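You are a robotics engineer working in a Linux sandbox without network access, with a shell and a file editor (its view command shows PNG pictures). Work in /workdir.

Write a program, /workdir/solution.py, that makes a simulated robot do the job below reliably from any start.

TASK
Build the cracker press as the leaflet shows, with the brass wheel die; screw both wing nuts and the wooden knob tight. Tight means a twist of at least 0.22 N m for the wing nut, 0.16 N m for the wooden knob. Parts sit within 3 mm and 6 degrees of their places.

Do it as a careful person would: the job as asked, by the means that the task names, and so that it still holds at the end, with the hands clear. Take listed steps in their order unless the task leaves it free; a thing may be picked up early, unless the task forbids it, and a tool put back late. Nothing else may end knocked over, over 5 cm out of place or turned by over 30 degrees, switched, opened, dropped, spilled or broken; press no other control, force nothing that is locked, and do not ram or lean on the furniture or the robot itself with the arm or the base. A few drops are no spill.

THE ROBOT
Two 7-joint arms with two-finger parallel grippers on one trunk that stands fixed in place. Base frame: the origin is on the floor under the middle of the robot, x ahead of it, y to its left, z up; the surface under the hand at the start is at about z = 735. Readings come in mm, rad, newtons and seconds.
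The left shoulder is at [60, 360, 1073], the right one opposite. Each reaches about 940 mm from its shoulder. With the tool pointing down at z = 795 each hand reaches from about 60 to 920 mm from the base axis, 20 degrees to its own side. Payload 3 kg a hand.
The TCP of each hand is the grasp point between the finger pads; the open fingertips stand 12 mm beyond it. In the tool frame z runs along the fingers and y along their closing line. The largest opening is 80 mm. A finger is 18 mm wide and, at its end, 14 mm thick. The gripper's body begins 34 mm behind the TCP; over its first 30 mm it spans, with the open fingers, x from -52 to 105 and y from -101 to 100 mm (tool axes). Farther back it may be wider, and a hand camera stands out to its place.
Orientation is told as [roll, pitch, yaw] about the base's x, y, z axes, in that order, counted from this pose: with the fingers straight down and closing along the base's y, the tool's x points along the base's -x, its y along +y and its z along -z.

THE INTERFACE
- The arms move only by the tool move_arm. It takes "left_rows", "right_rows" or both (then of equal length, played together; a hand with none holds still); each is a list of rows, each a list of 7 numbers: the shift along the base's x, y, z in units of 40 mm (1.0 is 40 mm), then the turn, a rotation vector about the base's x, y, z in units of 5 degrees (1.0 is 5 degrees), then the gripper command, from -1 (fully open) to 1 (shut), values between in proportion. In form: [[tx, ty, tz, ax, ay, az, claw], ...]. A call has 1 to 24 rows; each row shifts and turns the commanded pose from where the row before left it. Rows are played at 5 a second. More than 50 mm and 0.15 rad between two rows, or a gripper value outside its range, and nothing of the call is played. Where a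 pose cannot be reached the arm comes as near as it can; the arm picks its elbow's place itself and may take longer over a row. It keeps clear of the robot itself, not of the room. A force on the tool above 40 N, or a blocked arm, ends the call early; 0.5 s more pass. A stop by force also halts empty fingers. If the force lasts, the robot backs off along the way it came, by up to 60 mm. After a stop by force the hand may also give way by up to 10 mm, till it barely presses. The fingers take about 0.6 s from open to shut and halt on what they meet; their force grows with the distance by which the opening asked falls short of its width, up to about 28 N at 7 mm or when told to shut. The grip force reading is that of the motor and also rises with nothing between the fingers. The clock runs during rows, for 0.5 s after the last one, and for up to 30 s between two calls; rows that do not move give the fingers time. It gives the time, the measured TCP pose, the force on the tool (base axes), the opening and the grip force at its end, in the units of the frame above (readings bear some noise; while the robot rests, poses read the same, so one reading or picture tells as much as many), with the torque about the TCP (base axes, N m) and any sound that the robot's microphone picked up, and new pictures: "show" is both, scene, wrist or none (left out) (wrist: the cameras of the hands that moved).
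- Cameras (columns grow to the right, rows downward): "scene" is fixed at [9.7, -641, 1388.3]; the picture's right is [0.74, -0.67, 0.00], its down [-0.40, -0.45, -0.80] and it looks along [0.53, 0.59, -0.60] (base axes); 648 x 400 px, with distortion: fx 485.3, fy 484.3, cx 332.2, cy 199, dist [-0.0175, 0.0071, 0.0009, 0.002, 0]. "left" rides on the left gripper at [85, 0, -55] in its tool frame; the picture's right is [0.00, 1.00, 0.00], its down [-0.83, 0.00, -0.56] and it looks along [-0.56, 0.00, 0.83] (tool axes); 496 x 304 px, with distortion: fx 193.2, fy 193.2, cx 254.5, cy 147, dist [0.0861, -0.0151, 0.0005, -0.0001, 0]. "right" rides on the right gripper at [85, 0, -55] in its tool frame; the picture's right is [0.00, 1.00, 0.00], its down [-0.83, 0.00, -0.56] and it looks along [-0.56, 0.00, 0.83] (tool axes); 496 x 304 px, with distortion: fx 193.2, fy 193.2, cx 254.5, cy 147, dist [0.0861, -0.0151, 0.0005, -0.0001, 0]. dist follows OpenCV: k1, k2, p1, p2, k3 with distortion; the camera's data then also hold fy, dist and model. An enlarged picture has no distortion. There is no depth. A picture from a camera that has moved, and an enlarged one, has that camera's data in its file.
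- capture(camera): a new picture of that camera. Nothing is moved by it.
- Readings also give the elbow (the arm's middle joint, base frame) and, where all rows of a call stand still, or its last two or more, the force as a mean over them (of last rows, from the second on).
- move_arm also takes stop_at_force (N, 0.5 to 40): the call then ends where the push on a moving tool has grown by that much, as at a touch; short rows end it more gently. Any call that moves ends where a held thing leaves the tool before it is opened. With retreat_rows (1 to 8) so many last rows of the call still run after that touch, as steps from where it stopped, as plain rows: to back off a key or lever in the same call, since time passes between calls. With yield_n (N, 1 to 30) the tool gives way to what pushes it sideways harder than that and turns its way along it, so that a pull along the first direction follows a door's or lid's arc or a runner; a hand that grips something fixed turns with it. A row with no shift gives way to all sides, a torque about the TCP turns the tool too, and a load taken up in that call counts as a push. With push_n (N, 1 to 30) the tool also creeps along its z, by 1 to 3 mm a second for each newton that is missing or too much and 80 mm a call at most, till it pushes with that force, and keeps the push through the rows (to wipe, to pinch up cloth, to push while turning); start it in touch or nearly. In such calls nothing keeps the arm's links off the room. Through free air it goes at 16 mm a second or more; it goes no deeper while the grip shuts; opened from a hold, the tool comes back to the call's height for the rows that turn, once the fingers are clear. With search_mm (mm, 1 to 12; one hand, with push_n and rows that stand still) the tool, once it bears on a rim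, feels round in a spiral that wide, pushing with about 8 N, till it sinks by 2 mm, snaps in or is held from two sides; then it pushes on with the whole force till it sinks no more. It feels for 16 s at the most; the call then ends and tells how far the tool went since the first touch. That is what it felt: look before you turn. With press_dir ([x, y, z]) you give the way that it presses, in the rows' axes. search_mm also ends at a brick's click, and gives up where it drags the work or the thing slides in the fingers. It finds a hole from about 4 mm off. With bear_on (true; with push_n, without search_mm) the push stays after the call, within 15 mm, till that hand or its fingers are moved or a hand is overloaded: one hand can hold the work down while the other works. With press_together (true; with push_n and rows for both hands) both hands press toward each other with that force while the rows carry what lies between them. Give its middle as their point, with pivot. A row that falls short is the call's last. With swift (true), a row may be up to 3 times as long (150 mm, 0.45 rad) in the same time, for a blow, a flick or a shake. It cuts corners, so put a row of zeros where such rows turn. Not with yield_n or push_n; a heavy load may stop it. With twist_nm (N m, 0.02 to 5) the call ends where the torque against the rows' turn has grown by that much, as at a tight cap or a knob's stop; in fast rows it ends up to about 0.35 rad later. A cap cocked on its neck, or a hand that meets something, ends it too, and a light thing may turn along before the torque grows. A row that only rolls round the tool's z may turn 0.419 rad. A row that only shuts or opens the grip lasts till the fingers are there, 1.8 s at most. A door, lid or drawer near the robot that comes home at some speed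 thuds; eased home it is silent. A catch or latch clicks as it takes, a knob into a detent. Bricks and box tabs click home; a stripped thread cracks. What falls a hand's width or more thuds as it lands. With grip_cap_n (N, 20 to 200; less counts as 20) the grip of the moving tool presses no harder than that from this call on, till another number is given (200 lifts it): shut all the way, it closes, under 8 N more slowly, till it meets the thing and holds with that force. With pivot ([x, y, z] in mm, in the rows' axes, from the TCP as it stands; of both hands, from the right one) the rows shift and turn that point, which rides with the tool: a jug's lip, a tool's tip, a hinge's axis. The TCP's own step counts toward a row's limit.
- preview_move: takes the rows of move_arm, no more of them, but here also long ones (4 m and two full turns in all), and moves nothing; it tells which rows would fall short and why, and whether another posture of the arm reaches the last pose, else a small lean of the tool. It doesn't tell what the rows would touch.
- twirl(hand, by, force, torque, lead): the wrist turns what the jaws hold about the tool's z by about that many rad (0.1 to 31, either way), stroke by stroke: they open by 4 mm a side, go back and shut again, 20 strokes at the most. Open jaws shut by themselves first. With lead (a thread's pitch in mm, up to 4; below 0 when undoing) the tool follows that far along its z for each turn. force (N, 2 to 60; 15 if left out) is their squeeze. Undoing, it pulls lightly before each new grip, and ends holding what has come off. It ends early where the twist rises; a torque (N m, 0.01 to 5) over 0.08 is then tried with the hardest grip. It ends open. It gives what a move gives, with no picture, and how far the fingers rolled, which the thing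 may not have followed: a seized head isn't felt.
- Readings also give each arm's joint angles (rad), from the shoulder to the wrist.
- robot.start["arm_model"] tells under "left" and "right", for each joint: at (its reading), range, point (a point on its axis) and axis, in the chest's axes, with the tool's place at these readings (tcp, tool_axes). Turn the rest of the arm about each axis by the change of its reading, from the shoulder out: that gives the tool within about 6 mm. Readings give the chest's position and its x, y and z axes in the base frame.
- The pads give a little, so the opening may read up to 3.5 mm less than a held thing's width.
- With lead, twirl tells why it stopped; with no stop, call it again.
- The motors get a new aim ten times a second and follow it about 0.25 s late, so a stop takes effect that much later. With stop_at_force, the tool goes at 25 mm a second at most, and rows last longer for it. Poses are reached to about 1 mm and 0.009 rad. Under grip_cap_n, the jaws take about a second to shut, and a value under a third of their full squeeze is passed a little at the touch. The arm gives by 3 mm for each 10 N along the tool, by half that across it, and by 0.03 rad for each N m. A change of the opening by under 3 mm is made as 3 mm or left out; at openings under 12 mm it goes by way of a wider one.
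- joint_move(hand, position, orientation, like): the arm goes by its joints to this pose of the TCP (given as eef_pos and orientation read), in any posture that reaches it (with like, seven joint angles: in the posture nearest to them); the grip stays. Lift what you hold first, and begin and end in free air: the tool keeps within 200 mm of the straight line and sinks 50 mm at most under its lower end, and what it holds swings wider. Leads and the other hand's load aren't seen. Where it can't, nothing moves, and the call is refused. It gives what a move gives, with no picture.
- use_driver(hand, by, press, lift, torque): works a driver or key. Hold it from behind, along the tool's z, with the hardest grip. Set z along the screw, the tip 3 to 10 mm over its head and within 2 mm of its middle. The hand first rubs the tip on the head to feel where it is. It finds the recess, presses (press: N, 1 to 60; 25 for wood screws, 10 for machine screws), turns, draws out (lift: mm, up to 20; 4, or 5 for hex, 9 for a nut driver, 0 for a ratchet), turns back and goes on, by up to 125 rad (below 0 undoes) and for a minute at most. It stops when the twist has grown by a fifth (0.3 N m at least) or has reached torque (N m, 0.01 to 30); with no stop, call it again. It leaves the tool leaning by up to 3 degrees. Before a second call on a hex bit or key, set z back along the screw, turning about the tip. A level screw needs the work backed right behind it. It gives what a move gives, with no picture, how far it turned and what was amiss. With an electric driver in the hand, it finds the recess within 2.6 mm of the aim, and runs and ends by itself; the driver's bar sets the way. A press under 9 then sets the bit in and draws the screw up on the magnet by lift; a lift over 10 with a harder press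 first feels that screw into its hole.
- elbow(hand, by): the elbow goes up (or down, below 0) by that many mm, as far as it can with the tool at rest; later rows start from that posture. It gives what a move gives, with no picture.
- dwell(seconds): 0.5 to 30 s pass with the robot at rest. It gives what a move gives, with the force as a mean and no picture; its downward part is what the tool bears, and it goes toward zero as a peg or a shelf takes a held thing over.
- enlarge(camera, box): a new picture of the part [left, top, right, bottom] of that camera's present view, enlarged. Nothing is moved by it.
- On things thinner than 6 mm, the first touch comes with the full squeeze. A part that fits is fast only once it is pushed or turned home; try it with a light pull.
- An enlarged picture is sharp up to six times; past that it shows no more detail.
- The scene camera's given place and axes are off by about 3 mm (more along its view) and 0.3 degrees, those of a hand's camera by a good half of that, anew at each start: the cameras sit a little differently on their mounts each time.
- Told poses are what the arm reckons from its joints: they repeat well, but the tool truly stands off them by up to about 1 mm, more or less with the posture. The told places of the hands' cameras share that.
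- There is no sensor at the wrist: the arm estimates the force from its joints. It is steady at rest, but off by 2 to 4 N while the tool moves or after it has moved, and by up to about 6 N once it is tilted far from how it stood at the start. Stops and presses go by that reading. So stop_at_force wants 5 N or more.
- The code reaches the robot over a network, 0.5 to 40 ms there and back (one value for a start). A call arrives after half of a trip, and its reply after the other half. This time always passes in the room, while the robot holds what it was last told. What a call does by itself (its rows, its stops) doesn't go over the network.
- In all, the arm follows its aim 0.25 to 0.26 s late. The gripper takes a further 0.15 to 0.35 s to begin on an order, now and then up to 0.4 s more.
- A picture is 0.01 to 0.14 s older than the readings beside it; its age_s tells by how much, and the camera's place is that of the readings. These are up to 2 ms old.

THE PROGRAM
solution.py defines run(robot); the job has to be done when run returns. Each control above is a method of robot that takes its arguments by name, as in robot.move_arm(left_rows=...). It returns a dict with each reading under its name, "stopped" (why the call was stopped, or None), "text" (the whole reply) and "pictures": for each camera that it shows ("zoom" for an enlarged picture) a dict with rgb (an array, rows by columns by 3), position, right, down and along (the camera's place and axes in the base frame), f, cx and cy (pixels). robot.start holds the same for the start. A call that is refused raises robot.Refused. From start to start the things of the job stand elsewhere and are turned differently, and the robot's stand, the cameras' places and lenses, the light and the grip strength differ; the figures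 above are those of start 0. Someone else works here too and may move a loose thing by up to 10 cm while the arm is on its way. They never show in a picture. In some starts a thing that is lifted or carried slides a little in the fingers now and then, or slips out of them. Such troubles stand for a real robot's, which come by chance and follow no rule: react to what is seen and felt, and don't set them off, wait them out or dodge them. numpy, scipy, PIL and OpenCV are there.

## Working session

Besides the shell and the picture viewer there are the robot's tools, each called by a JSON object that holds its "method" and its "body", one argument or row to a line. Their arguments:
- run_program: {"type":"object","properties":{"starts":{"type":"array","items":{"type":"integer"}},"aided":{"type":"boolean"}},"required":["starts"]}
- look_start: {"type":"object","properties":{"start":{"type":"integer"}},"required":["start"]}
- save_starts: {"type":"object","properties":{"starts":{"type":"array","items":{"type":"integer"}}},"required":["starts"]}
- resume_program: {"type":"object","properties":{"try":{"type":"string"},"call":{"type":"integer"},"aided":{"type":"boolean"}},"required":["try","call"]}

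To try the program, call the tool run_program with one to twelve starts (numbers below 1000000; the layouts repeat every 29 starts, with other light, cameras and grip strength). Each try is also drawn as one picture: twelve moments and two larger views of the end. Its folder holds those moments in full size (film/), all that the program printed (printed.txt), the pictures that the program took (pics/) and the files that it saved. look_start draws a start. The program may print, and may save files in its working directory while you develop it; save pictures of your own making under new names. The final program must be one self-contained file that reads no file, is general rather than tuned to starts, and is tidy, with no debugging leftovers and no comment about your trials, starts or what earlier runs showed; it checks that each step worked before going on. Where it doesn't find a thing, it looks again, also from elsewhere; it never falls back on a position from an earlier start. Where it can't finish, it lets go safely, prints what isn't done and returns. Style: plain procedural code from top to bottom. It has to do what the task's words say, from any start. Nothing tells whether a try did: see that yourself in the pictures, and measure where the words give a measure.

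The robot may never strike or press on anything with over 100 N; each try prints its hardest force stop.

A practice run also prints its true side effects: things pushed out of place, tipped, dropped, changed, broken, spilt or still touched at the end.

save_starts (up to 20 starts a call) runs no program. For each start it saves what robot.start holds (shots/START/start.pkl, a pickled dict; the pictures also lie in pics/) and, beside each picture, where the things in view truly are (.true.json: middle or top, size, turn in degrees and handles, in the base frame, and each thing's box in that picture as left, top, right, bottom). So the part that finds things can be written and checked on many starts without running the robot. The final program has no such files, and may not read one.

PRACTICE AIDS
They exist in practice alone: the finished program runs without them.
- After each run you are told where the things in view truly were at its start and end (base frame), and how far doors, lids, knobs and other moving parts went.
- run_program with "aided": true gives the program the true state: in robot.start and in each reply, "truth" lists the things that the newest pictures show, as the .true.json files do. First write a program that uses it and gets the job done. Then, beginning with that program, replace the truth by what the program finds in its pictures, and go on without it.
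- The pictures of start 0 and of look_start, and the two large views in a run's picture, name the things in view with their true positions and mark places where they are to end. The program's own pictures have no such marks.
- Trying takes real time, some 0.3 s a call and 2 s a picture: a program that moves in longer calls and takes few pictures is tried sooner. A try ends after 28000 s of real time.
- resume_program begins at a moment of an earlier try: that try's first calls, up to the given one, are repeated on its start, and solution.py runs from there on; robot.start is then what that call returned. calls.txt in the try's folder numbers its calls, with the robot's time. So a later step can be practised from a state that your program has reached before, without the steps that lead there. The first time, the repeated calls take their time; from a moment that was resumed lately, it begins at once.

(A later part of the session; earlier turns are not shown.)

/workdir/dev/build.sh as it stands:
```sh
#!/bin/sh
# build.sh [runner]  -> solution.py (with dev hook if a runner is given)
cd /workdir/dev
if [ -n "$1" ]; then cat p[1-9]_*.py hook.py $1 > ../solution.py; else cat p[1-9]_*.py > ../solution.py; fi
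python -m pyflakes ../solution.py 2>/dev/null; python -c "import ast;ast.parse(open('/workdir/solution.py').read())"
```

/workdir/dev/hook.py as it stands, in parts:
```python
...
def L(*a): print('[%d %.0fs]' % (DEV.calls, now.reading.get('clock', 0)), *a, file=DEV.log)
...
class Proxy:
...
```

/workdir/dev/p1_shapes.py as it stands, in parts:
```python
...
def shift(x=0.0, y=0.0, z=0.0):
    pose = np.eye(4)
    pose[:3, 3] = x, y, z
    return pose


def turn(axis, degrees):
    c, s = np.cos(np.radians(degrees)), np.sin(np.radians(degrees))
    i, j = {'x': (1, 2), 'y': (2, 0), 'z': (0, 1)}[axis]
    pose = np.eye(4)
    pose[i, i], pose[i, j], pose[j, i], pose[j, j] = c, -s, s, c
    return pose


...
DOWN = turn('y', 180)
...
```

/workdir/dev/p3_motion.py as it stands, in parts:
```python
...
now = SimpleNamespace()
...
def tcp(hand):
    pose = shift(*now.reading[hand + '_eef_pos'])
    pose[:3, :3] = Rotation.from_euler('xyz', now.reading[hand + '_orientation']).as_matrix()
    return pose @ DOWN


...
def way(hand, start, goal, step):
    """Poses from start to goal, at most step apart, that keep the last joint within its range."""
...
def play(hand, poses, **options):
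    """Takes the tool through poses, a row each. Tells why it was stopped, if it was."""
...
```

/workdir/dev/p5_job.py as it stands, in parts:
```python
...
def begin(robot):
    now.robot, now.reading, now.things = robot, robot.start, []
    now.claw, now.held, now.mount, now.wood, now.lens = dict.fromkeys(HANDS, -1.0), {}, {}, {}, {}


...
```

```bash
cd /workdir/dev && cat p5_job.py && cat hook.py && cat r1.py && cat tv.py
```

```text
# ---------------------------------------------------------------- taking and putting

# How a thing is held: the width, how far above its foot the TCP is, the step between the fingers' possible headings.
GRIPS = {'black spacer': (18, 43, 5), 'white spacer': (18, 89, 5), 'dish': (57, 24, 5), 'holder': (58, 24, 5),
         'die': (48, 17, 5), 'barrel': (48, 77, 5), 'plunger': (9.5, 116, 90), 'top plate': (52, 16, 180),
         'nut': (17, 17, 180), 'ring': (30, 19, 5), 'knob': (48, 32, 5)}
# The leaflet's steps: the part, what it goes on and its place there, the height over that place at which it meets its
# guide, and the least height of the TCP over the table that leaves the hand clear.
STEPS = [('black spacer', 'base', (-POST_X, 0, 15), 176, 162), ('black spacer', 'base', (POST_X, 0, 15), 176, 162),
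         ('dish', 'base', (0, 0, 15), 4, 41), ('holder', 'base', (0, 0, 61), 130, 0),
         ('die', 'holder', (0, 0, 8), 17, 100), ('barrel', 'holder', (0, 0, 18), 7, 0),
         ('plunger', 'barrel', (0, 0, 0), 80, 0),
         ('white spacer', 'base', (-POST_X, 0, 69), 122, 162), ('white spacer', 'base', (POST_X, 0, 69), 122, 162),
         ('top plate', 'plunger', (0, 0, 80), 60, 189)]


def seat_of(step):
    """Where a step's part belongs, headed as the base is."""
    _, parent, place, *_ = step
    return shift(*named(parent)['pose'][:3, 3]) @ turn('z', heading(named('base')['pose'])) @ shift(*place)


def merit(hand, tool, columns, points, rise):
    """How well a tool pose suits an arm that comes down to it from rise above; at 0 or less it won't do."""
    roll = abs(roll_of(hand, tool))
    if roll > 135 or max(stretch(hand, shift(z=z) @ tool) for z in (0, rise)) > FULL_STRETCH:
        return -99.0
    return min(clearance(hand, tool, columns, points) - 2, 12) * (1 - roll / 500)


def near(points, pose, radius=300):
    return points[np.hypot(*(points[:, :2] - pose[:2, 3]).T) < radius]


def turns_of(period):
    return [turn('z', yaw) for yaw in range(0, 360, period or 5)]


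def best_turn(hand, thing, step, in_hand):
    """The merit of the best of a seat's equal turns for a thing that is held so, and that turn."""
    kind, _, _, entry, lowest = step
    seat, columns = seat_of(step), hand_columns(GRIPS[kind][0], GRIPS[kind][0] + 10)
    points, options = near(obstacles(thing), seat), []
    for spin in turns_of(SHAPES[kind]['period']):
        tool = seat @ spin @ inverse(in_hand)
        lowered = shift(z=max(TABLE + lowest - tool[2, 3], 0)) @ tool
        options.append((merit(hand, lowered, columns, points, tool[2, 3] + entry + 15 - lowered[2, 3]), spin))
    return max(options, key=lambda option: option[0])


def plan_grasp(thing, step):
    """The best hand and grasp (the tool in the thing's frame) that take a thing straight to its seat."""
    width, height, period = GRIPS[thing['kind']]
    columns, points = hand_columns(width, min(width + 16, 80)), near(obstacles(thing), thing['pose'])
    options = []
    for hand in HANDS:
        at_seat = None
        for spin in turns_of(period):
            grasp = shift(z=height) @ spin @ DOWN
            here = merit(hand, thing['pose'] @ grasp, columns, points, 60)
            if here > 0:
                if at_seat is None or SHAPES[thing['kind']]['period']:
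                    at_seat = best_turn(hand, thing, step, inverse(grasp))[0]
                options.append((min(here, at_seat) + 0.2 * (here + at_seat) * (at_seat > 0)
                                - stretch(hand, thing['pose'] @ grasp) / 1000, hand, grasp))
    return max(options, key=lambda option: option[0], default=(-99, None, None))


def pick_up(hand, thing, grasp, width, views):
    """Looks at a thing from close by, grips it and lifts it off."""
    kind, model = thing['kind'], SHAPES[thing['kind']]
    now.claw[hand] = float(max(1 - (width + 16) / 40, -1))
    tool = thing['pose'] @ grasp
    top = apply(thing['pose'], model['skin'])[:, 2].max()
    move(hand, shift(z=top + 38 - tool[2, 3]) @ tool, step=16)
    views = views + [close_view(hand, apply(thing['pose'], model['skin']), 10)]
    pose, score = match(kind, thing['pose'], views, 4, screens(thing))
    if score < SURE:
        raise Setback(f'the {kind} is not where it was')
    thing['pose'] = pose
    tool = pose @ grasp
    move(hand, shift(z=top + 18 - tool[2, 3]) @ tool)
    if feel(hand, tool, 5) > 3:
        raise Setback(f'the fingers met something on their way to the {kind}')
    set_fingers(hand, 0)
    if not -4.5 < opening(hand) - width < 2:
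        raise Setback(f'the fingers did not close on the {kind}')
    thing['in hand'] = inverse(tcp(hand)) @ pose
    thing['in hand'][1, 3] = inverse(grasp)[1, 3]
    now.held[hand] = thing
    move(hand, shift(z=30) @ tcp(hand), step=8)


def see_in_hand(hand, views):
    """Measures how a thing sits in the fingers."""
    thing, tool = now.held[hand], tcp(hand)
    model = SHAPES[thing['kind']]
    freedom = [1.5, 0.3, 4, 0.5, 2, 3 * (model['period'] > 0)]
    pose, score = fit(model, thing['pose'], views, freedom, 4, axes=tool, pivot=apply(tool, (0, 0, 5)))
    thing['pose'], thing['in hand'] = pose, inverse(tool) @ pose
    return score


def see_press(step, views):
    """Measures where the base is, and on it the part that a step builds on."""
    base, parent = named('base'), named(step[1])
    set_pose(base, fit(SHAPES['base'], base['pose'], views, [3, 3, 1, 0, 0, 2], 3, screens(base))[0])
    if parent is not base:
        parent['pose'] = fit(SHAPES[parent['kind']], parent['pose'], views, [1.5, 1.5, 0.3, 0, 0, 0], 2.5,
                             screens(parent))[0]


def let_go(hand):
    thing = now.held.pop(hand)
    set_fingers(hand, opening(hand) + 12)
    return thing


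def insert(hand, step):
    """Carries the held thing over its seat, lines it up, lowers it home and lets go."""
    thing = now.held[hand]
    kind, _, _, entry, lowest = step
    spin = best_turn(hand, thing, step, thing['in hand'])[1]

    def tool_at(height):
        return shift(z=height) @ seat_of(step) @ spin @ inverse(thing['in hand'])

    travel(hand, tool_at(entry + 25))
    views = [wide_view(hand)]
    spot(named('base'), views)
    see_in_hand(hand, views)
    move(hand, shift(z=tcp(hand)[2, 3] - tool_at(0)[2, 3]) @ tool_at(0), tool_at(entry + 12))
    for attempt in range(5):
        both = np.vstack([apply(thing['pose'], SHAPES[kind]['skin']), apply(seat_of(step), [(0, 0, entry - 15)])])
        views = [wide_view(hand), close_view(hand, both, 8)]
        see_in_hand(hand, views)
        see_press(step, views)
        move(hand, tool_at(entry + 4), step=5)
        end = max(TABLE + lowest - tool_at(0)[2, 3], -1)
        left = feel(hand, tool_at(max(entry - 10, end)), 2)
        if left < 2.5:
            break
        move(hand, tool_at(entry + 12))
    else:
        raise Setback(f'the {kind} does not go on')
    left = feel(hand, tool_at(end), 5)
    let_go(hand)
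    thing['pose'], thing['built'] = seat_of(step) @ spin, True
    move(hand, shift(z=50) @ tcp(hand), step=16)
    views = [close_view(hand, apply(thing['pose'], SHAPES[kind]['skin']), 15)]
    match(kind, thing['pose'], views, 4, screens(thing))


def install(step):
    thing = min((thing for thing in now.things if thing['kind'] == step[0] and not thing['built']),
                key=lambda thing: apart(thing['pose'], seat_of(step)))
    value, hand, grasp = plan_grasp(thing, step)
    if value <= -1:
        raise Setback('no plan')
    park(other_hand(hand))
    travel(hand, shift(z=60) @ thing['pose'] @ grasp)
    views = [wide_view(hand)]
    spot(thing, views)
    pick_up(hand, thing, grasp, GRIPS[step[0]][0], views)
    insert(hand, step)


def begin(robot):
    now.robot, now.reading, now.things = robot, robot.start, []
    now.claw, now.held, now.mount, now.wood, now.lens = dict.fromkeys(HANDS, -1.0), {}, {}, {}, {}


def run(robot):
    begin(robot)
    take_stock()
    for step in STEPS:
        install(step)


# ================= development hook (not part of the final program)
import pickle, os, time, sys, traceback
np.set_printoptions(precision=1, suppress=True, linewidth=200)
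DEV = SimpleNamespace(calls=0, truth={}, n=0, log=open('log.txt', 'w', buffering=1), t0=time.time())
NAMES={'press base':'base','steel drip dish':'dish','short black spacer':'black spacer','long white spacer':'white spacer','die holder':'holder','red top plate':'top plate','brass wheel die':'die','steel ribbon die':'spare die','press barrel':'barrel','plunger':'plunger','blue stop ring':'ring','wing nut':'nut','wooden knob':'knob','press parts tray':'left tray','press fittings tray':'right tray'}
def L(*a): print('[%d %.0fs]' % (DEV.calls, now.reading.get('clock', 0)), *a, file=DEV.log)
def P(p): return '(%.1f %.1f %.1f h%.1f t%.1f)' % (*p[:3, 3], heading(p), tilt(p))
def T(p): return '(%.1f %.1f %.1f y%.1f t%.1f)' % (*p[:3, 3], yaw_of(p), 180 - tilt(p))
class Proxy:
    def __init__(s, r): s.r = r; s.start = r.start; s.Refused = r.Refused
    def __getattr__(s, k):
        f = getattr(s.r, k)
        def g(**kw):
            r = f(**kw); DEV.calls += 1
            if r.get('truth'): DEV.truth = r['truth']
            if k not in ('capture', 'enlarge', 'preview_move'):
                h = kw.get('hand') or ('left' if 'left_rows' in kw else 'right'); old = now.reading; now.reading = r
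                rows = kw.get(h + '_rows', [])
                L('  ', k if k != 'move_arm' else 'mv', h[0], len(rows), T(tcp(h)), 'w%.1f' % opening(h), 'F', np.array(r[h + '_ft_force']), 'Mz%.2f' % r[h + '_moment'][2], 'q7 %.0f' % np.degrees(r[h + '_joint angles'][6]),
                  {a: b for a, b in kw.items() if 'rows' not in a and a != 'hand'} or '', 'STOP ' + r['stopped'] if r['stopped'] else '', r.get('heard') or '')
                if k != 'move_arm' or 'search_mm' in kw: L(r['text'][:300].replace('\n', '|'))
                now.reading = old
            return r
        return g
_make_view = make_view
def make_view(picture, camera, screen, wood):
    v = _make_view(picture, camera, screen, wood); DEV.n += 1; v['id'] = DEV.n
    os.makedirs('v', exist_ok=True); pickle.dump((picture, camera, screen, wood), open('v/%03d.pkl' % DEV.n, 'wb'))
    return v
_fit = fit; DEV.depth = 0; DEV.fits = []
def fit(model, pose, views, freedom, reach, others=(), axes=None, pivot=None):
    out, score = _fit(model, pose, views, freedom, reach, others, axes, pivot)
    kind = next((k for k, m in SHAPES.items() if m is model), 'fingers')
    if not DEV.depth:
        DEV.fits.append(dict(kind=kind, pose=pose, views=[v['id'] for v in views], freedom=freedom, reach=reach, others=list(others), axes=axes, pivot=pivot, out=out, score=score, call=DEV.calls))
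        near_ = [t for t in DEV.truth if NAMES.get(t['name']) == kind]; tr = ''
        if near_:
            m = middle(kind, out); t = min(near_, key=lambda t: np.linalg.norm(m - t['centre'])); tr = 'err %s yaw %d tilt %d' % (m - t['centre'], t['yaw'], t['tilt'])
        d = out[:3, 3] - pose[:3, 3]
        L('fit#%d' % (len(DEV.fits) - 1), kind, [v['id'] for v in views], P(out), 'moved', d if axes is None else d @ axes[:3, :3], 's%.2f' % score, tr)
    return out, score
_find = find
def find(kind, *a):
    DEV.depth += 1
    try: r = _find(kind, *a)
    finally: DEV.depth -= 1
    L('find', kind, None if r[0] is None else P(r[0]), 's%.2f' % r[1]); return r
def traced(name, show=lambda r: ''):
    f = globals()[name]
    def g(*a, **k):
        t = time.process_time(); r = f(*a, **k); L(name, *[x for x in a if isinstance(x, str)], '->', show(r), 'cpu %.1f' % (time.process_time() - t)); return r
    globals()[name] = g
def checkpoint(tag):
    state = {k: v for k, v in vars(now).items() if k not in ('robot', 'reading')}
    pickle.dump(state, open('ck_%s.pkl' % tag, 'wb')); pickle.dump(DEV.fits, open('fits.pkl', 'wb'))
    L('==== checkpoint', tag, 'real %.0f' % (time.time() - DEV.t0))
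def restore(robot, path):
    begin(Proxy(robot)); vars(now).update(pickle.load(open(path, 'rb')))
traced('plan_grasp', lambda r: (round(r[0],1), r[1]))
traced('feel', lambda r: round(r,1))
def run(robot):
    begin(Proxy(robot))
    try:
        take_stock(); checkpoint('stock')
        for k, step in enumerate(STEPS):
            install(step); checkpoint(k)
    except Exception:
        traceback.print_exc(file=sys.stdout); checkpoint('fail')
import pickle,glob,json,time,sys
from PIL import Image
for _f in sorted(glob.glob('/workdir/dev/p[1-9]_*.py')): exec(compile(open(_f).read(),_f,'exec'))
def tool(pos,ori):
    T=shift(*pos); T[:3,:3]=Rotation.from_euler('xyz',ori).as_matrix(); return T@DOWN
def campose(p):
    T=shift(*p['position']); T[:3,:3]=Rotation.from_matrix(np.array([p['right'],p['down'],p['along']]).T).as_matrix(); return T
NOM=shift(85,0,-55); NOM[:3,:3]=Rotation.from_matrix(np.array([[0,1,0],[-.8265,0,-.563],[-.563,0,.8265]]).T).as_matrix()
def draw(view,items,s=2,crop=None):
    im=cv2.resize(np.clip(view['rgb']*130,0,255).astype(np.uint8),None,fx=s,fy=s,interpolation=cv2.INTER_CUBIC)
    for model,pose,*o in items:
        e=seen_outline(model,pose,view,o[0] if o else [])
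        for u,v in project(view,apply(pose,e[:,:3]))[0]: cv2.circle(im,(int(round((u+.5)*s-.5)),int(round((v+.5)*s-.5))),1 if s>1 else 0,(0,255,0),-1)
    if crop: im=im[crop[1]*s:crop[3]*s,crop[0]*s:crop[2]*s]
    return im
def grid(ims,cols,out='/workdir/dev/m.png'):
    h=max(i.shape[0] for i in ims); w=max(i.shape[1] for i in ims); rows=(len(ims)+cols-1)//cols
    W=np.zeros((h*rows,w*cols,3),np.uint8)
    for k,i in enumerate(ims): W[(k//cols)*h:(k//cols)*h+i.shape[0],(k%cols)*w:(k%cols)*w+i.shape[1]]=i
    Image.fromarray(W).save(out)
def logs(): 
    for d in sorted(glob.glob('/workdir/runs/010_*')+glob.glob('/workdir/runs/009_*')):
        log,tr=pickle.load(open(d+'/log.pkl','rb')); yield int(d.split('start')[1]),log,tr

NAMES={'press base':'base','steel drip dish':'dish','short black spacer':'black spacer','long white spacer':'white spacer','die holder':'holder','red top plate':'top plate','brass wheel die':'die','steel ribbon die':'spare die','press barrel':'barrel','plunger':'plunger','blue stop ring':'ring','wing nut':'nut','wooden knob':'knob','press parts tray':'left tray','press fittings tray':'right tray'}
def views_of(log):
    mount={};wood={}
    for h in HANDS:
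        e=[e for e in log if e['hand']==h and e['tag']=='wide0'][0]; wood[h]=np.median(e['pic']['rgb'],(0,1))
        e=[e for e in log if e['hand']==h and e['tag']=='fingers'][0]
        P,sc=fit(finger_shape(e['w']),np.eye(4),[make_view(e['pic'],NOM,[],wood[h])],[3,3,3,0,0,0],4); mount[h]=inverse(P)@NOM
    out=[]
    for e in log:
        if e['tag'].startswith('wide'):
            T=tool(e['pos'],e['ori']); out.append(make_view(e['pic'],T@mount[e['hand']],placed(fingers(e['w']),T),wood[e['hand']]))
    return out
def true_pose(t):
    return shift(t['centre'][0],t['centre'][1],t['centre'][2]-t['size'][2]/2)@turn('z',t['yaw'])
np.set_printoptions(precision=2,suppress=True,linewidth=200)
def run_dir(r): return glob.glob('/workdir/runs/%s*'%r)[0]
def V(r,i): return make_view(*pickle.load(open(run_dir(r)+'/v/%03d.pkl'%i,'rb')))
def F(r): return pickle.load(open(run_dir(r)+'/fits.pkl','rb'))
def show(r,specs,cols=2,s=2,out='/workdir/dev/m.png'):
    """specs: list of (view id, [fit numbers])"""
    f=F(r); grid([draw(V(r,i),[(SHAPES[f[k]['kind']],f[k]['out'],f[k]['others']) for k in ks],s) for i,ks in specs],cols,out)
```

```bash
cd /workdir && ls; ls runs; ls runs/012_start0; cat runs/012_start0/log.txt | cut -c1-220 | tail -90; ls dev
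```

```text
dev
pics
runs
shots
solution.py
start0
002_start0
003_start1
004_start0
005_start0
006_start0
007_start0
008_start0
009_start12
009_start2
009_start5
009_start7
010_start0
010_start1
010_start10
010_start14
010_start16
010_start17
010_start18
010_start19
010_start3
010_start4
010_start6
010_start9
011_start0
012_start0
012_start10
calls.txt
ck_0.pkl
ck_fail.pkl
ck_stock.pkl
film
film.png
fits.pkl
log.txt
pics
printed.txt
solution.py
v
[16 11s] find base (538.3 -72.4 736.4 h22.4 t0.0) s0.69
[16 11s] find ring (477.6 -437.2 741.1 h0.0 t0.0) s0.84
[16 11s] find die (554.4 -360.9 747.0 h0.0 t0.0) s0.80
[16 11s] find top plate (703.3 223.6 742.1 h96.4 t2.9) s0.55
[16 11s] find holder (542.4 229.0 748.4 h85.7 t1.1) s0.55
[16 11s] find knob (585.6 -448.0 740.7 h0.0 t0.0) s0.67
[16 11s] find white spacer (598.1 104.2 740.9 h-0.0 t0.0) s0.71
[16 11s] find white spacer (657.7 99.8 741.3 h0.0 t0.0) s0.71
[16 11s] find plunger (622.7 -367.9 742.6 h65.9 t0.0) s0.55
[16 11s] find barrel (653.0 -284.7 740.9 h-0.0 t0.0) s0.57
[16 11s] find dish (539.2 108.3 739.4 h0.0 t0.0) s0.60
[16 11s] find spare die (552.7 -283.0 747.4 h0.0 t0.0) s0.67
[16 11s] find black spacer (480.9 227.7 741.9 h-0.0 t0.0) s0.48
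[16 11s] find black spacer (433.4 116.5 741.4 h-0.0 t0.0) s0.31
[16 11s] find nut (505.6 -459.8 750.9 h97.7 t90.1) s0.66
[16 11s] find nut (475.5 -356.3 735.4 h91.3 t0.0) s0.41
[16 11s] find left tray (558.9 193.1 732.2 h-94.0 t0.0) s0.69
[16 11s] find right tray (574.9 -361.6 730.7 h-89.0 t0.0) s0.68
[16 11s] ==== checkpoint stock real 45
[16 11s] plan_grasp -> (np.float64(5.9), 'left') cpu 0.3
[17 38s]    mv r 11 (460.4 -429.7 1030.1 y-0.1 t0.2) w79.9 F [ 2.1 -0.9 -1. ] Mz0.11 q7 -8   
[18 42s]    mv l 13 (433.6 116.4 913.5 y-80.0 t0.3) w79.9 F [-0.1  0.3 -0.2] Mz0.19 q7 -47   
[19 42s] fit#6 black spacer [9] (434.1 114.6 736.2 h-0.0 t0.0) moved [ 0.7 -1.9 -5.2] s0.92 err [ 1.1 -2.4 -4.8] yaw 180 tilt 0
[20 43s]    mv l 7 (434.3 115.6 820.7 y-79.9 t0.2) w33.8 F [ 0.4 -0.5  0.3] Mz0.16 q7 -41   
[21 43s] fit#7 black spacer [9, 10] (434.1 116.0 739.4 h-0.0 t0.0) moved [0.  1.4 3.2] s0.89 err [ 1.1 -1.  -1.6] yaw 180 tilt 0
[22 45s]    mv l 3 (434.0 115.5 800.8 y-79.9 t0.2) w33.8 F [-0.2  0.6  0.7] Mz0.25 q7 -39   
[23 46s]    mv l 4 (433.9 115.6 782.1 y-79.9 t0.4) w33.8 F [1.5 0.5 1. ] Mz0.23 q7 -38 {'stop_at_force': 7.0}  
[23 46s] feel left -> 0.5 cpu 0.0
[24 47s]    mv l 1 (433.9 115.6 782.1 y-79.9 t0.4) w17.0 F [1.7 0.3 0.6] Mz0.23 q7 -38   
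[25 49s]    mv l 5 (433.9 116.1 812.3 y-79.9 t0.3) w17.0 F [ 0.  -0.7 -0.7] Mz0.26 q7 -40   
[26 52s]    mv l 15 (486.9 -94.9 994.7 y-92.5 t0.2) w17.0 F [ 0.   1.  -1.2] Mz0.26 q7 -40   
[27 52s] fit#8 base [11] (538.2 -71.1 735.4 h22.2 t0.0) moved [ 0.5  1.2 -1. ] s0.76 err [ 0.2  0.9 -0.1] yaw -158 tilt 0
[27 52s] fit#9 black spacer [11] (487.1 -94.9 952.8 h-12.5 t0.7) moved [-0.4  0.2 -0.8] s0.77 err [ 0.  -1.6 -0.2] yaw 167 tilt 1
[28 54s]    mv l 4 (486.6 -92.5 980.4 y-93.1 t0.5) w17.0 F [-0.5  0.6  0.3] Mz0.23 q7 -40   
[30 54s] fit#10 black spacer [12, 13] (487.1 -91.8 938.7 h-13.2 t0.5) moved [ 0.2  0.2 -0.2] s0.77 err [ 0.8 -0.7 -0.3] yaw 166 tilt 1
[30 54s] fit#11 base [12, 13] (538.8 -71.4 735.3 h22.0 t0.0) moved [ 0.5 -0.3 -0.1] s0.76 err [ 0.8  0.6 -0.2] yaw -158 tilt 0
[31 55s]    mv l 3 (486.7 -93.2 972.1 y-93.1 t0.8) w17.0 F [-1.   0.  -0.5] Mz0.30 q7 -41   
[32 57s]    mv l 8 (486.6 -93.9 957.8 y-92.6 t0.8) w17.0 F [ 0.   0.3 -0.2] Mz0.18 q7 -39 {'stop_at_force': 7.0}  
[32 57s] feel left -> 0.7 cpu 0.0
[33 60s]    mv l 13 (486.5 -93.5 896.9 y-92.7 t0.9) w17.0 F [ 1.2 -4.   0.5] Mz0.27 q7 -38 {'stop_at_force': 7.0}  
[33 60s] feel left -> 0.4 cpu 0.0
[34 62s]    mv l 1 (486.6 -93.6 896.4 y-92.6 t1.1) w29.0 F [0.5 0.5 0.1] Mz0.29 q7 -38   thud
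[35 63s]    mv l 5 (486.8 -91.4 946.7 y-92.6 t1.1) w29.0 F [ 1.2  0.3 -1.3] Mz0.21 q7 -39   
[36 63s] fit#12 black spacer [14] (486.8 -93.1 751.3 h-13.0 t0.0) moved [ 0.1 -0.8  1. ] s0.89 err [ 0.8 -1.1 -1.7] yaw 169 tilt 0
[36 63s] ==== checkpoint 0 real 115
[36 63s] plan_grasp -> (np.float64(5.7), 'left') cpu 0.3
[37 66s]    mv l 11 (480.0 227.6 913.7 y-30.4 t0.2) w29.0 F [-0.6  1.4 -0.1] Mz0.14 q7 -13   
[38 66s] fit#13 black spacer [15] (482.6 226.7 737.4 h-0.0 t0.0) moved [ 1.7 -1.  -4.5] s0.84 err [ 1.6 -1.3 -3.6] yaw -152 tilt 0
[39 68s]    mv l 7 (482.1 226.1 820.9 y-29.8 t0.1) w34.1 F [-0.4  1.1 -0.5] Mz0.23 q7 -9   
[40 68s] fit#14 black spacer [15, 16] (482.2 227.4 739.6 h0.0 t0.0) moved [-0.4  0.7  2.3] s0.83 err [ 1.2 -0.6 -1.4] yaw -152 tilt 0
[41 69s]    mv l 3 (482.6 227.6 801.5 y-29.8 t0.1) w34.1 F [ 0.5  1.7 -0.5] Mz0.19 q7 -8   
[42 71s]    mv l 4 (482.6 227.5 782.6 y-30.3 t0.2) w34.1 F [0.4 0.4 0.7] Mz0.27 q7 -9 {'stop_at_force': 7.0}  
[42 71s] feel left -> 0.4 cpu 0.0
[43 72s]    mv l 1 (482.6 227.4 782.6 y-30.3 t0.2) w17.3 F [0.7 0.3 0.6] Mz0.27 q7 -9   
[44 73s]    mv l 5 (482.4 227.8 812.3 y-30.2 t0.2) w17.3 F [0.  0.7 0.1] Mz0.22 q7 -10   
[45 77s]    mv l 16 (590.0 -51.6 994.1 y-88.3 t0.2) w17.3 F [-0.1  0.8  0. ] Mz0.18 q7 -45   
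[46 77s] fit#15 base [17] (538.2 -73.5 734.5 h20.7 t0.0) moved [-1.3 -1.8 -0.7] s0.67 err [ 0.2 -1.5 -1. ] yaw -158 tilt 0
[46 77s] fit#16 black spacer [17] (589.5 -52.1 951.4 h-58.0 t0.3) moved [-0.6 -0.3 -0.2] s0.79 err [ 0.6 -2.2 -0.6] yaw 150 tilt 1
[47 78s]    mv l 4 (591.4 -52.1 980.5 y-89.8 t0.1) w17.3 F [-0.1  0.3 -0.2] Mz0.29 q7 -46   
[49 78s] fit#17 black spacer [18, 19] (591.1 -52.2 938.0 h-59.5 t0.4) moved [ 0.3  0.1 -0.3] s0.79 err [ 0.  -1.4 -1. ] yaw 149 tilt 1
[49 78s] fit#18 base [18, 19] (538.2 -73.4 734.4 h20.8 t0.0) moved [ 0.   0.1 -0.1] s0.73 err [ 0.2 -1.4 -1.1] yaw -158 tilt 0
[50 80s]    mv l 3 (590.5 -53.2 972.0 y-89.4 t0.5) w17.3 F [-0.4  1.4  0. ] Mz0.23 q7 -45   
[51 82s]    mv l 8 (590.8 -52.8 965.9 y-89.4 t0.6) w17.3 F [-0.4  1.   0.9] Mz0.31 q7 -45 {'stop_at_force': 7.0} STOP stopped in row 6 (left hand): the force on the tool changed by as much as was asked; the commanded pos
[51 82s] feel left -> 8.0 cpu 0.0
[52 83s]    mv l 3 (591.4 -53.6 979.7 y-89.4 t0.6) w17.3 F [0.6 1.5 0. ] Mz0.20 q7 -45   
[54 83s] fit#19 black spacer [20, 21] (590.9 -53.4 937.3 h-59.1 t0.8) moved [ 0.7 -0.  -0.1] s0.78 err [-0.1 -1.7 -0.7] yaw 149 tilt 1
[54 83s] fit#20 base [20, 21] (538.2 -73.5 734.5 h21.0 t0.0) moved [-0.1 -0.1  0.1] s0.74 err [ 0.2 -1.5 -1. ] yaw -158 tilt 0
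[55 84s]    mv l 3 (591.3 -53.5 972.6 y-89.4 t1.2) w17.3 F [-0.4  1.  -0.5] Mz0.13 q7 -46   
[56 86s]    mv l 8 (590.9 -52.6 966.1 y-89.4 t1.2) w17.3 F [0.3 0.6 0.3] Mz0.27 q7 -46 {'stop_at_force': 7.0} STOP stopped in row 7 (left hand): the force on the tool changed by as much as was asked; the commanded pose n
[56 86s] feel left -> 8.2 cpu 0.0
[57 87s]    mv l 3 (591.0 -54.2 980.0 y-89.4 t1.7) w17.3 F [0.  0.9 0.2] Mz0.26 q7 -46   
[59 87s] fit#21 black spacer [22, 23] (590.5 -54.6 937.6 h-59.1 t0.0) moved [0.2 0.1 0. ] s0.78 err [ 0.5 -1.6 -0.4] yaw 149 tilt 1
[59 87s] fit#22 base [22, 23] (538.2 -73.6 734.5 h20.9 t0.0) moved [ 0.1 -0.1 -0. ] s0.71 err [ 0.2 -1.6 -1. ] yaw -158 tilt 0
[60 88s]    mv l 3 (591.0 -52.4 970.9 y-89.5 t1.6) w17.3 F [ 0.3  0.5 -0.4] Mz0.27 q7 -46   
[61 90s]    mv l 7 (590.8 -52.9 966.0 y-89.4 t1.7) w17.3 F [ 0.   0.2 -1. ] Mz0.23 q7 -46 {'stop_at_force': 7.0} STOP stopped in row 6 (left hand): the force on the tool changed by as much as was asked; the commanded pos
[61 90s] feel left -> 8.1 cpu 0.0
[62 91s]    mv l 3 (590.8 -52.7 979.6 y-89.4 t1.7) w17.3 F [-0.6 -0.1 -0.5] Mz0.33 q7 -46   
[64 91s] fit#23 black spacer [24, 25] (590.3 -52.3 937.3 h-59.1 t1.1) moved [ 0.8  0.1 -0.1] s0.79 err [ 0.3 -1.8 -0.7] yaw 149 tilt 1
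[64 91s] fit#24 base [24, 25] (538.0 -73.6 734.4 h20.9 t0.0) moved [-0.2 -0.1 -0.1] s0.73 err [ 0.  -1.6 -1.1] yaw -158 tilt 0
[65 92s]    mv l 3 (591.6 -53.7 971.9 y-89.4 t2.7) w17.3 F [0.1 0.6 0.5] Mz0.39 q7 -47   
[66 94s]    mv l 8 (591.0 -53.1 966.5 y-89.4 t2.7) w17.3 F [ 0.9 -0.1  0.3] Mz0.32 q7 -47 {'stop_at_force': 7.0} STOP stopped in row 7 (left hand): the force on the tool changed by as much as was asked; the commanded pos
[66 94s] feel left -> 8.8 cpu 0.0
[67 95s]    mv l 3 (590.1 -53.8 979.4 y-89.4 t2.7) w17.3 F [ 0.2  0.2 -0.5] Mz0.21 q7 -47   
[69 95s] fit#25 black spacer [26, 27] (589.7 -53.7 937.2 h-59.1 t0.7) moved [ 0.5  0.  -0.1] s0.80 err [-0.3 -1.  -0.8] yaw 149 tilt 1
[69 95s] fit#26 base [26, 27] (538.1 -73.6 734.4 h20.9 t0.0) moved [0.1 0.1 0. ] s0.72 err [ 0.1 -1.6 -1.1] yaw -158 tilt 0
[70 97s]    mv l 3 (591.3 -53.2 971.9 y-89.5 t3.1) w17.3 F [1.  0.3 0.3] Mz0.39 q7 -47   
[71 98s]    mv l 8 (591.6 -53.0 965.7 y-89.4 t3.8) w17.3 F [ 1.2  0.4 -1. ] Mz0.22 q7 -47 {'stop_at_force': 7.0} STOP stopped in row 7 (left hand): the force on the tool changed by as much as was asked; the commanded pos
[71 98s] feel left -> 8.1 cpu 0.0
[72 100s]    mv l 3 (590.9 -53.3 980.0 y-89.9 t3.3) w17.3 F [ 1.6 -0.1 -1.3] Mz0.19 q7 -48   
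[72 100s] ==== checkpoint fail real 187
ba.py
build.sh
e1.py
e2.py
e3.py
e4.py
e5.py
e6.py
e7.py
hook.py
io0.py
lib0.py
list.py
list.txt
m.png
m2.png
mont.py
mont0.png
mont12.png
mont18.png
mont6.png
p1_shapes.py
p2_vision.py
p3_motion.py
p4_look.py
p5_job.py
r1.py
t.py
tv.py
tv2.py
```

View /workdir/start0/pics/000_scene.png

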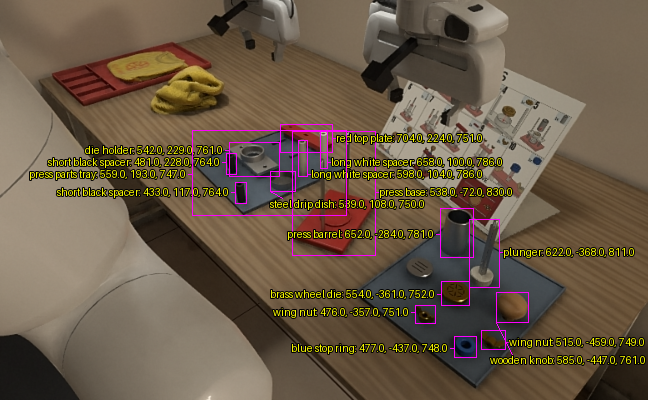

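```bash
cd /workdir/dev && cat > r2.py <<'EOF'
def run(robot):
    begin(Proxy(robot))
    h='left'
    goal=shift(560,-50,1000)@turn('z',-90)@DOWN
    play(h,way(h,tcp(h),goal,40))
    L(now.reading['text'])
    cmd=np.zeros(3); p0=None
    def mv(rows,**kw):
        nonlocal cmd
        now.reading=now.robot.move_arm(left_rows=[[r[0]/40,r[1]/40,r[2]/40,0,0,0,-1] for r in rows],**kw)
        cmd=cmd+np.sum(rows,0)
        print('%-28s'%(np.sum(rows,0),),len(rows),kw or '','err',np.round(tcp(h)[:3,3]-goal[:3,3]-cmd,2),np.round(np.degrees(now.reading['left_orientation']),2))
    z=[(0,0,0)]
    mv(z);mv(z*3);mv(z*3)
    for k in range(4):
        mv([(0,0,-8)]*3+z); mv([(0,0,8)]*3+z)
    for k in range(3):
        mv([(0,0,-4)]*2+z); mv([(0,0,4)]*2+z)
    for d in (0.5,0.5,0.5,0.5,-0.5,-0.5,-0.5,-0.5): mv([(d,0,0)]+z)
    for d in (0.5,0.5,0.5,0.5,-0.5,-0.5,-0.5,-0.5): mv([(0,d,0)]+z)
    for k in range(6): mv([(0,0,-2)]*2,stop_at_force=7)
    for k in range(3): mv([(0,0,-2)]*6+z,stop_at_force=7)
    print(now.reading['text'])
EOF
./build.sh r2.py; grep -m1 -o "STOP.*" ../runs/012_start0/log.txt; grep -n "commanded" ../runs/012_start0/calls.txt | head -3
```

```text
STOP stopped in row 6 (left hand): the force on the tool changed by as much as was asked; the commanded pose now lies on the row's line, as far along as the tool got 
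```

{"method": "run_program", "body": {
  "starts": [0]
}}

```text
start 0: the program ran to its end; ended at 49 s after 43 calls; force stops 0; side effects: none; picture: runs/013_start0/film.png
truly, at the start (base frame, mm): press base middle [538.0, -72.0, 830.0], turned -158.0 degrees; steel drip dish middle [539.0, 108.0, 750.0], turned -73.0 degrees; short black spacer middle [433.0, 117.0, 764.0], turned 180.0 degrees; long white spacer middle [598.0, 104.0, 786.0], turned -94.0 degrees; short black spacer middle [481.0, 228.0, 764.0], turned -152.0 degrees; long white spacer middle [658.0, 100.0, 786.0], turned -94.0 degrees; die holder middle [542.0, 229.0, 761.0], turned -94.0 degrees; red top plate middle [704.0, 224.0, 751.0], turned -83.0 degrees; brass wheel die middle [554.0, -361.0, 752.0], turned -89.0 degrees; press barrel middle [652.0, -284.0, 781.0], turned -89.0 degrees; plunger middle [622.0, -368.0, 811.0], turned -112.0 degrees; blue stop ring middle [477.0, -437.0, 748.0], turned -89.0 degrees; wing nut middle [515.0, -459.0, 749.0], turned 98.0 degrees; wing nut middle [476.0, -357.0, 751.0], turned -89.0 degrees; wooden knob middle [585.0, -447.0, 761.0], turned 83.0 degrees; press parts tray middle [559.0, 193.0, 747.0], turned -94.0 degrees
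truly, at the end (base frame, mm): press base middle [538.0, -72.0, 830.0], turned -158.0 degrees; steel drip dish middle [539.0, 108.0, 750.0], turned -73.0 degrees; short black spacer middle [433.0, 117.0, 764.0], turned 180.0 degrees; long white spacer middle [598.0, 104.0, 786.0], turned -94.0 degrees; short black spacer middle [481.0, 228.0, 764.0], turned -152.0 degrees; long white spacer middle [658.0, 100.0, 786.0], turned -94.0 degrees; die holder middle [542.0, 229.0, 761.0], turned -94.0 degrees; red top plate middle [704.0, 224.0, 751.0], turned -83.0 degrees; brass wheel die middle [554.0, -361.0, 752.0], turned -89.0 degrees; press barrel middle [652.0, -284.0, 781.0], turned -89.0 degrees; plunger middle [622.0, -368.0, 811.0], turned -112.0 degrees; blue stop ring middle [477.0, -437.0, 748.0], turned -89.0 degrees; wing nut middle [515.0, -459.0, 749.0], turned 98.0 degrees; wing nut middle [476.0, -357.0, 751.0], turned -89.0 degrees; wooden knob middle [585.0, -447.0, 761.0], turned 83.0 degrees; steel ribbon die middle [552.0, -283.0, 752.0], turned -89.0 degrees
 0.  -89.6]
[-0.5  0.   0. ]             2  err [ 0.5  1.1 -1. ] [ -0.1   0.  -89.6]
[-0.5  0.   0. ]             2  err [ 0.4  0.2 -1. ] [ -0.1   0.  -89.6]
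[-0.5  0.   0. ]             2  err [ 1.   0.3 -1. ] [ -0.1   0.  -89.6]
[-0.5  0.   0. ]             2  err [ 0.8  1.1 -1. ] [ -0.1   0.  -89.6]
[0.  0.5 0. ]                2  err [ 0.7  0.6 -1.1] [ -0.1   0.  -89.6]
[0.  0.5 0. ]                2  err [ 0.7  0.  -1. ] [ -0.1   0.  -89.6]
[0.  0.5 0. ]                2  err [ 0.7  1.1 -1.1] [ -0.1   0.  -89.6]
[0.  0.5 0. ]                2  err [ 0.7  0.6 -1.2] [ -0.1   0.  -89.6]
[ 0.  -0.5  0. ]             2  err [ 0.7  1.1 -1.1] [ -0.1   0.  -89.6]
[ 0.  -0.5  0. ]             2  err [ 0.7  1.6 -1.1] [ -0.1   0.  -89.6]
[ 0.  -0.5  0. ]             2  err [ 0.5  0.6 -0.9] [ -0.1   0.  -89.6]
[ 0.  -0.5  0. ]             2  err [ 0.5  1.1 -0.8] [ -0.1   0.  -89.6]
[ 0  0 -4]                   2 {'stop_at_force': 7} err [ 0.8  1.1 -0.5] [ -0.1   0.  -89.6]
[ 0  0 -4]                   2 {'stop_at_force': 7} err [ 1.   1.1 -1. ] [ -0.1   0.  -89.6]
[ 0  0 -4]                   2 {'stop_at_force': 7} err [ 1.   0.9 -0.4] [ -0.1   0.  -89.6]
[ 0  0 -4]                   2 {'stop_at_force': 7} err [ 0.7  1.1 -1.2] [ -0.2   0.  -89.6]
[ 0  0 -4]                   2 {'stop_at_force': 7} err [ 0.9  1.2 -1. ] [ -0.1   0.  -89.6]
[ 0  0 -4]                   2 {'stop_at_force': 7} err [ 0.9  1.2 -0.2] [ -0.1   0.  -89.6]
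[  0   0 -12]                7 {'stop_at_force': 7} err [ 0.8  1.  -0.3] [ -0.1   0.  -89.6]
[  0   0 -12]                7 {'stop_at_force': 7} err [ 0.   0.8 -1. ] [ -0.2   0.  -89.6]
[  0   0 -12]                7 {'stop_at_force': 7} err [ 0.6  0.5 -0.4] [ -0.1   0.  -89.6]
clock: 48.9
left_eef_pos: [560.6, -49.5, 939.6]
left_orientation: [-0.001, 0.0, -1.564]
left_ft_force: [-0.1, -0.3, 0.3]
left_moment: [-0.02, -0.09, 0.22]
left_gripper_width: 79.9
left_finger_force: 0.0
left_joint angles: [0.407, 0.457, 0.311, 1.812, -0.171, 0.902, -0.771]
left_elbow: [242.9, 253.9, 1322.0]
right_eef_pos: [511.8, -272.2, 1089.9]
right_orientation: [0.0, 0.0, -0.002]
right_ft_force: [0.0, -0.2, -1.0]
right_moment: [-0.1, -0.16, 0.02]
right_gripper_width: 79.9
right_finger_force: 0.1
right_joint angles: [0.096, -0.279, 0.089, 2.325, 0.028, 1.094, 0.171]
right_elbow: [51.1, -353.0, 1398.9]
left joints allow a turn about the tool's z of: [3.316, -3.491]
chest position: [-0.0, 0.1, 1072.8]
chest axes: [[1.0, 0.0, 0.0], [0.0, 1.0, 0.0], [0.0, 0.0, 1.0]]
```

```bash
cd /workdir && head -30 runs/013_start0/printed.txt; head -5 runs/013_start0/log.txt
```

```text
[0 0 0]                      1  err [ 0.3  0.6 -0.8] [ -0.1   0.  -89.6]
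[0 0 0]                      3  err [ 0.3  0.6 -0.8] [ -0.1   0.  -89.6]
[0 0 0]                      3  err [ 0.3  0.6 -0.8] [ -0.1   0.  -89.6]
[  0   0 -24]                4  err [ 0.3  0.5 -0.3] [ -0.1   0.  -89.6]
[ 0  0 24]                   4  err [ 0.5  0.5 -0.8] [ -0.1   0.  -89.6]
[  0   0 -24]                4  err [ 0.3  0.4 -0.5] [ -0.1   0.  -89.6]
[ 0  0 24]                   4  err [ 0.4  0.7 -0.9] [ -0.2   0.  -89.6]
[  0   0 -24]                4  err [ 0.6  0.7 -0.7] [ -0.1   0.  -89.6]
[ 0  0 24]                   4  err [ 0.6  0.9 -0.5] [ -0.1   0.  -89.6]
[  0   0 -24]                4  err [ 0.4  0.7 -0.7] [ -0.1   0.  -89.6]
[ 0  0 24]                   4  err [ 0.4  0.9 -1.1] [ -0.2   0.  -89.6]
[ 0  0 -8]                   3  err [ 0.9  0.9 -0.4] [ -0.1   0.  -89.6]
[0 0 8]                      3  err [ 0.4  1.1 -0.2] [ -0.1   0.  -89.6]
[ 0  0 -8]                   3  err [ 0.7  1.  -0.8] [ -0.1   0.  -89.6]
[0 0 8]                      3  err [ 0.4  1.1 -0.2] [ -0.1   0.  -89.6]
[ 0  0 -8]                   3  err [ 0.7  1.  -0.9] [ -0.1   0.  -89.6]
[0 0 8]                      3  err [ 0.5  1.2 -1. ] [ -0.1   0.  -89.6]
[0.5 0.  0. ]                2  err [ 0.   1.2 -1. ] [ -0.1   0.  -89.6]
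[0.5 0.  0. ]                2  err [ 0.6  0.3 -0.9] [ -0.1   0.  -89.6]
[0.5 0.  0. ]                2  err [ 0.6  1.2 -1. ] [ -0.1   0.  -89.6]
[0.5 0.  0. ]                2  err [ 0.   1.1 -1. ] [ -0.1   0.  -89.6]
[-0.5  0.   0. ]             2  err [ 0.5  1.1 -1. ] [ -0.1   0.  -89.6]
[-0.5  0.   0. ]             2  err [ 0.4  0.2 -1. ] [ -0.1   0.  -89.6]
[-0.5  0.   0. ]             2  err [ 1.   0.3 -1. ] [ -0.1   0.  -89.6]
[-0.5  0.   0. ]             2  err [ 0.8  1.1 -1. ] [ -0.1   0.  -89.6]
[0.  0.5 0. ]                2  err [ 0.7  0.6 -1.1] [ -0.1   0.  -89.6]
[0.  0.5 0. ]                2  err [ 0.7  0.  -1. ] [ -0.1   0.  -89.6]
[0.  0.5 0. ]                2  err [ 0.7  1.1 -1.1] [ -0.1   0.  -89.6]
[0.  0.5 0. ]                2  err [ 0.7  0.6 -1.2] [ -0.1   0.  -89.6]
[ 0.  -0.5  0. ]             2  err [ 0.7  1.1 -1.1] [ -0.1   0.  -89.6]
[1 3s]    mv l 13 (560.2 -49.2 999.7 y-89.8 t0.3) w79.9 F [-0.3  0.  -0.7] Mz0.07 q7 -46   
[1 3s] clock: 3.2
left_eef_pos: [560.2, -49.2, 999.7]
left_orientation: [-0.004, 0.002, -1.567]
left_ft_force: [-0.3, 0.0, -0.7]
```

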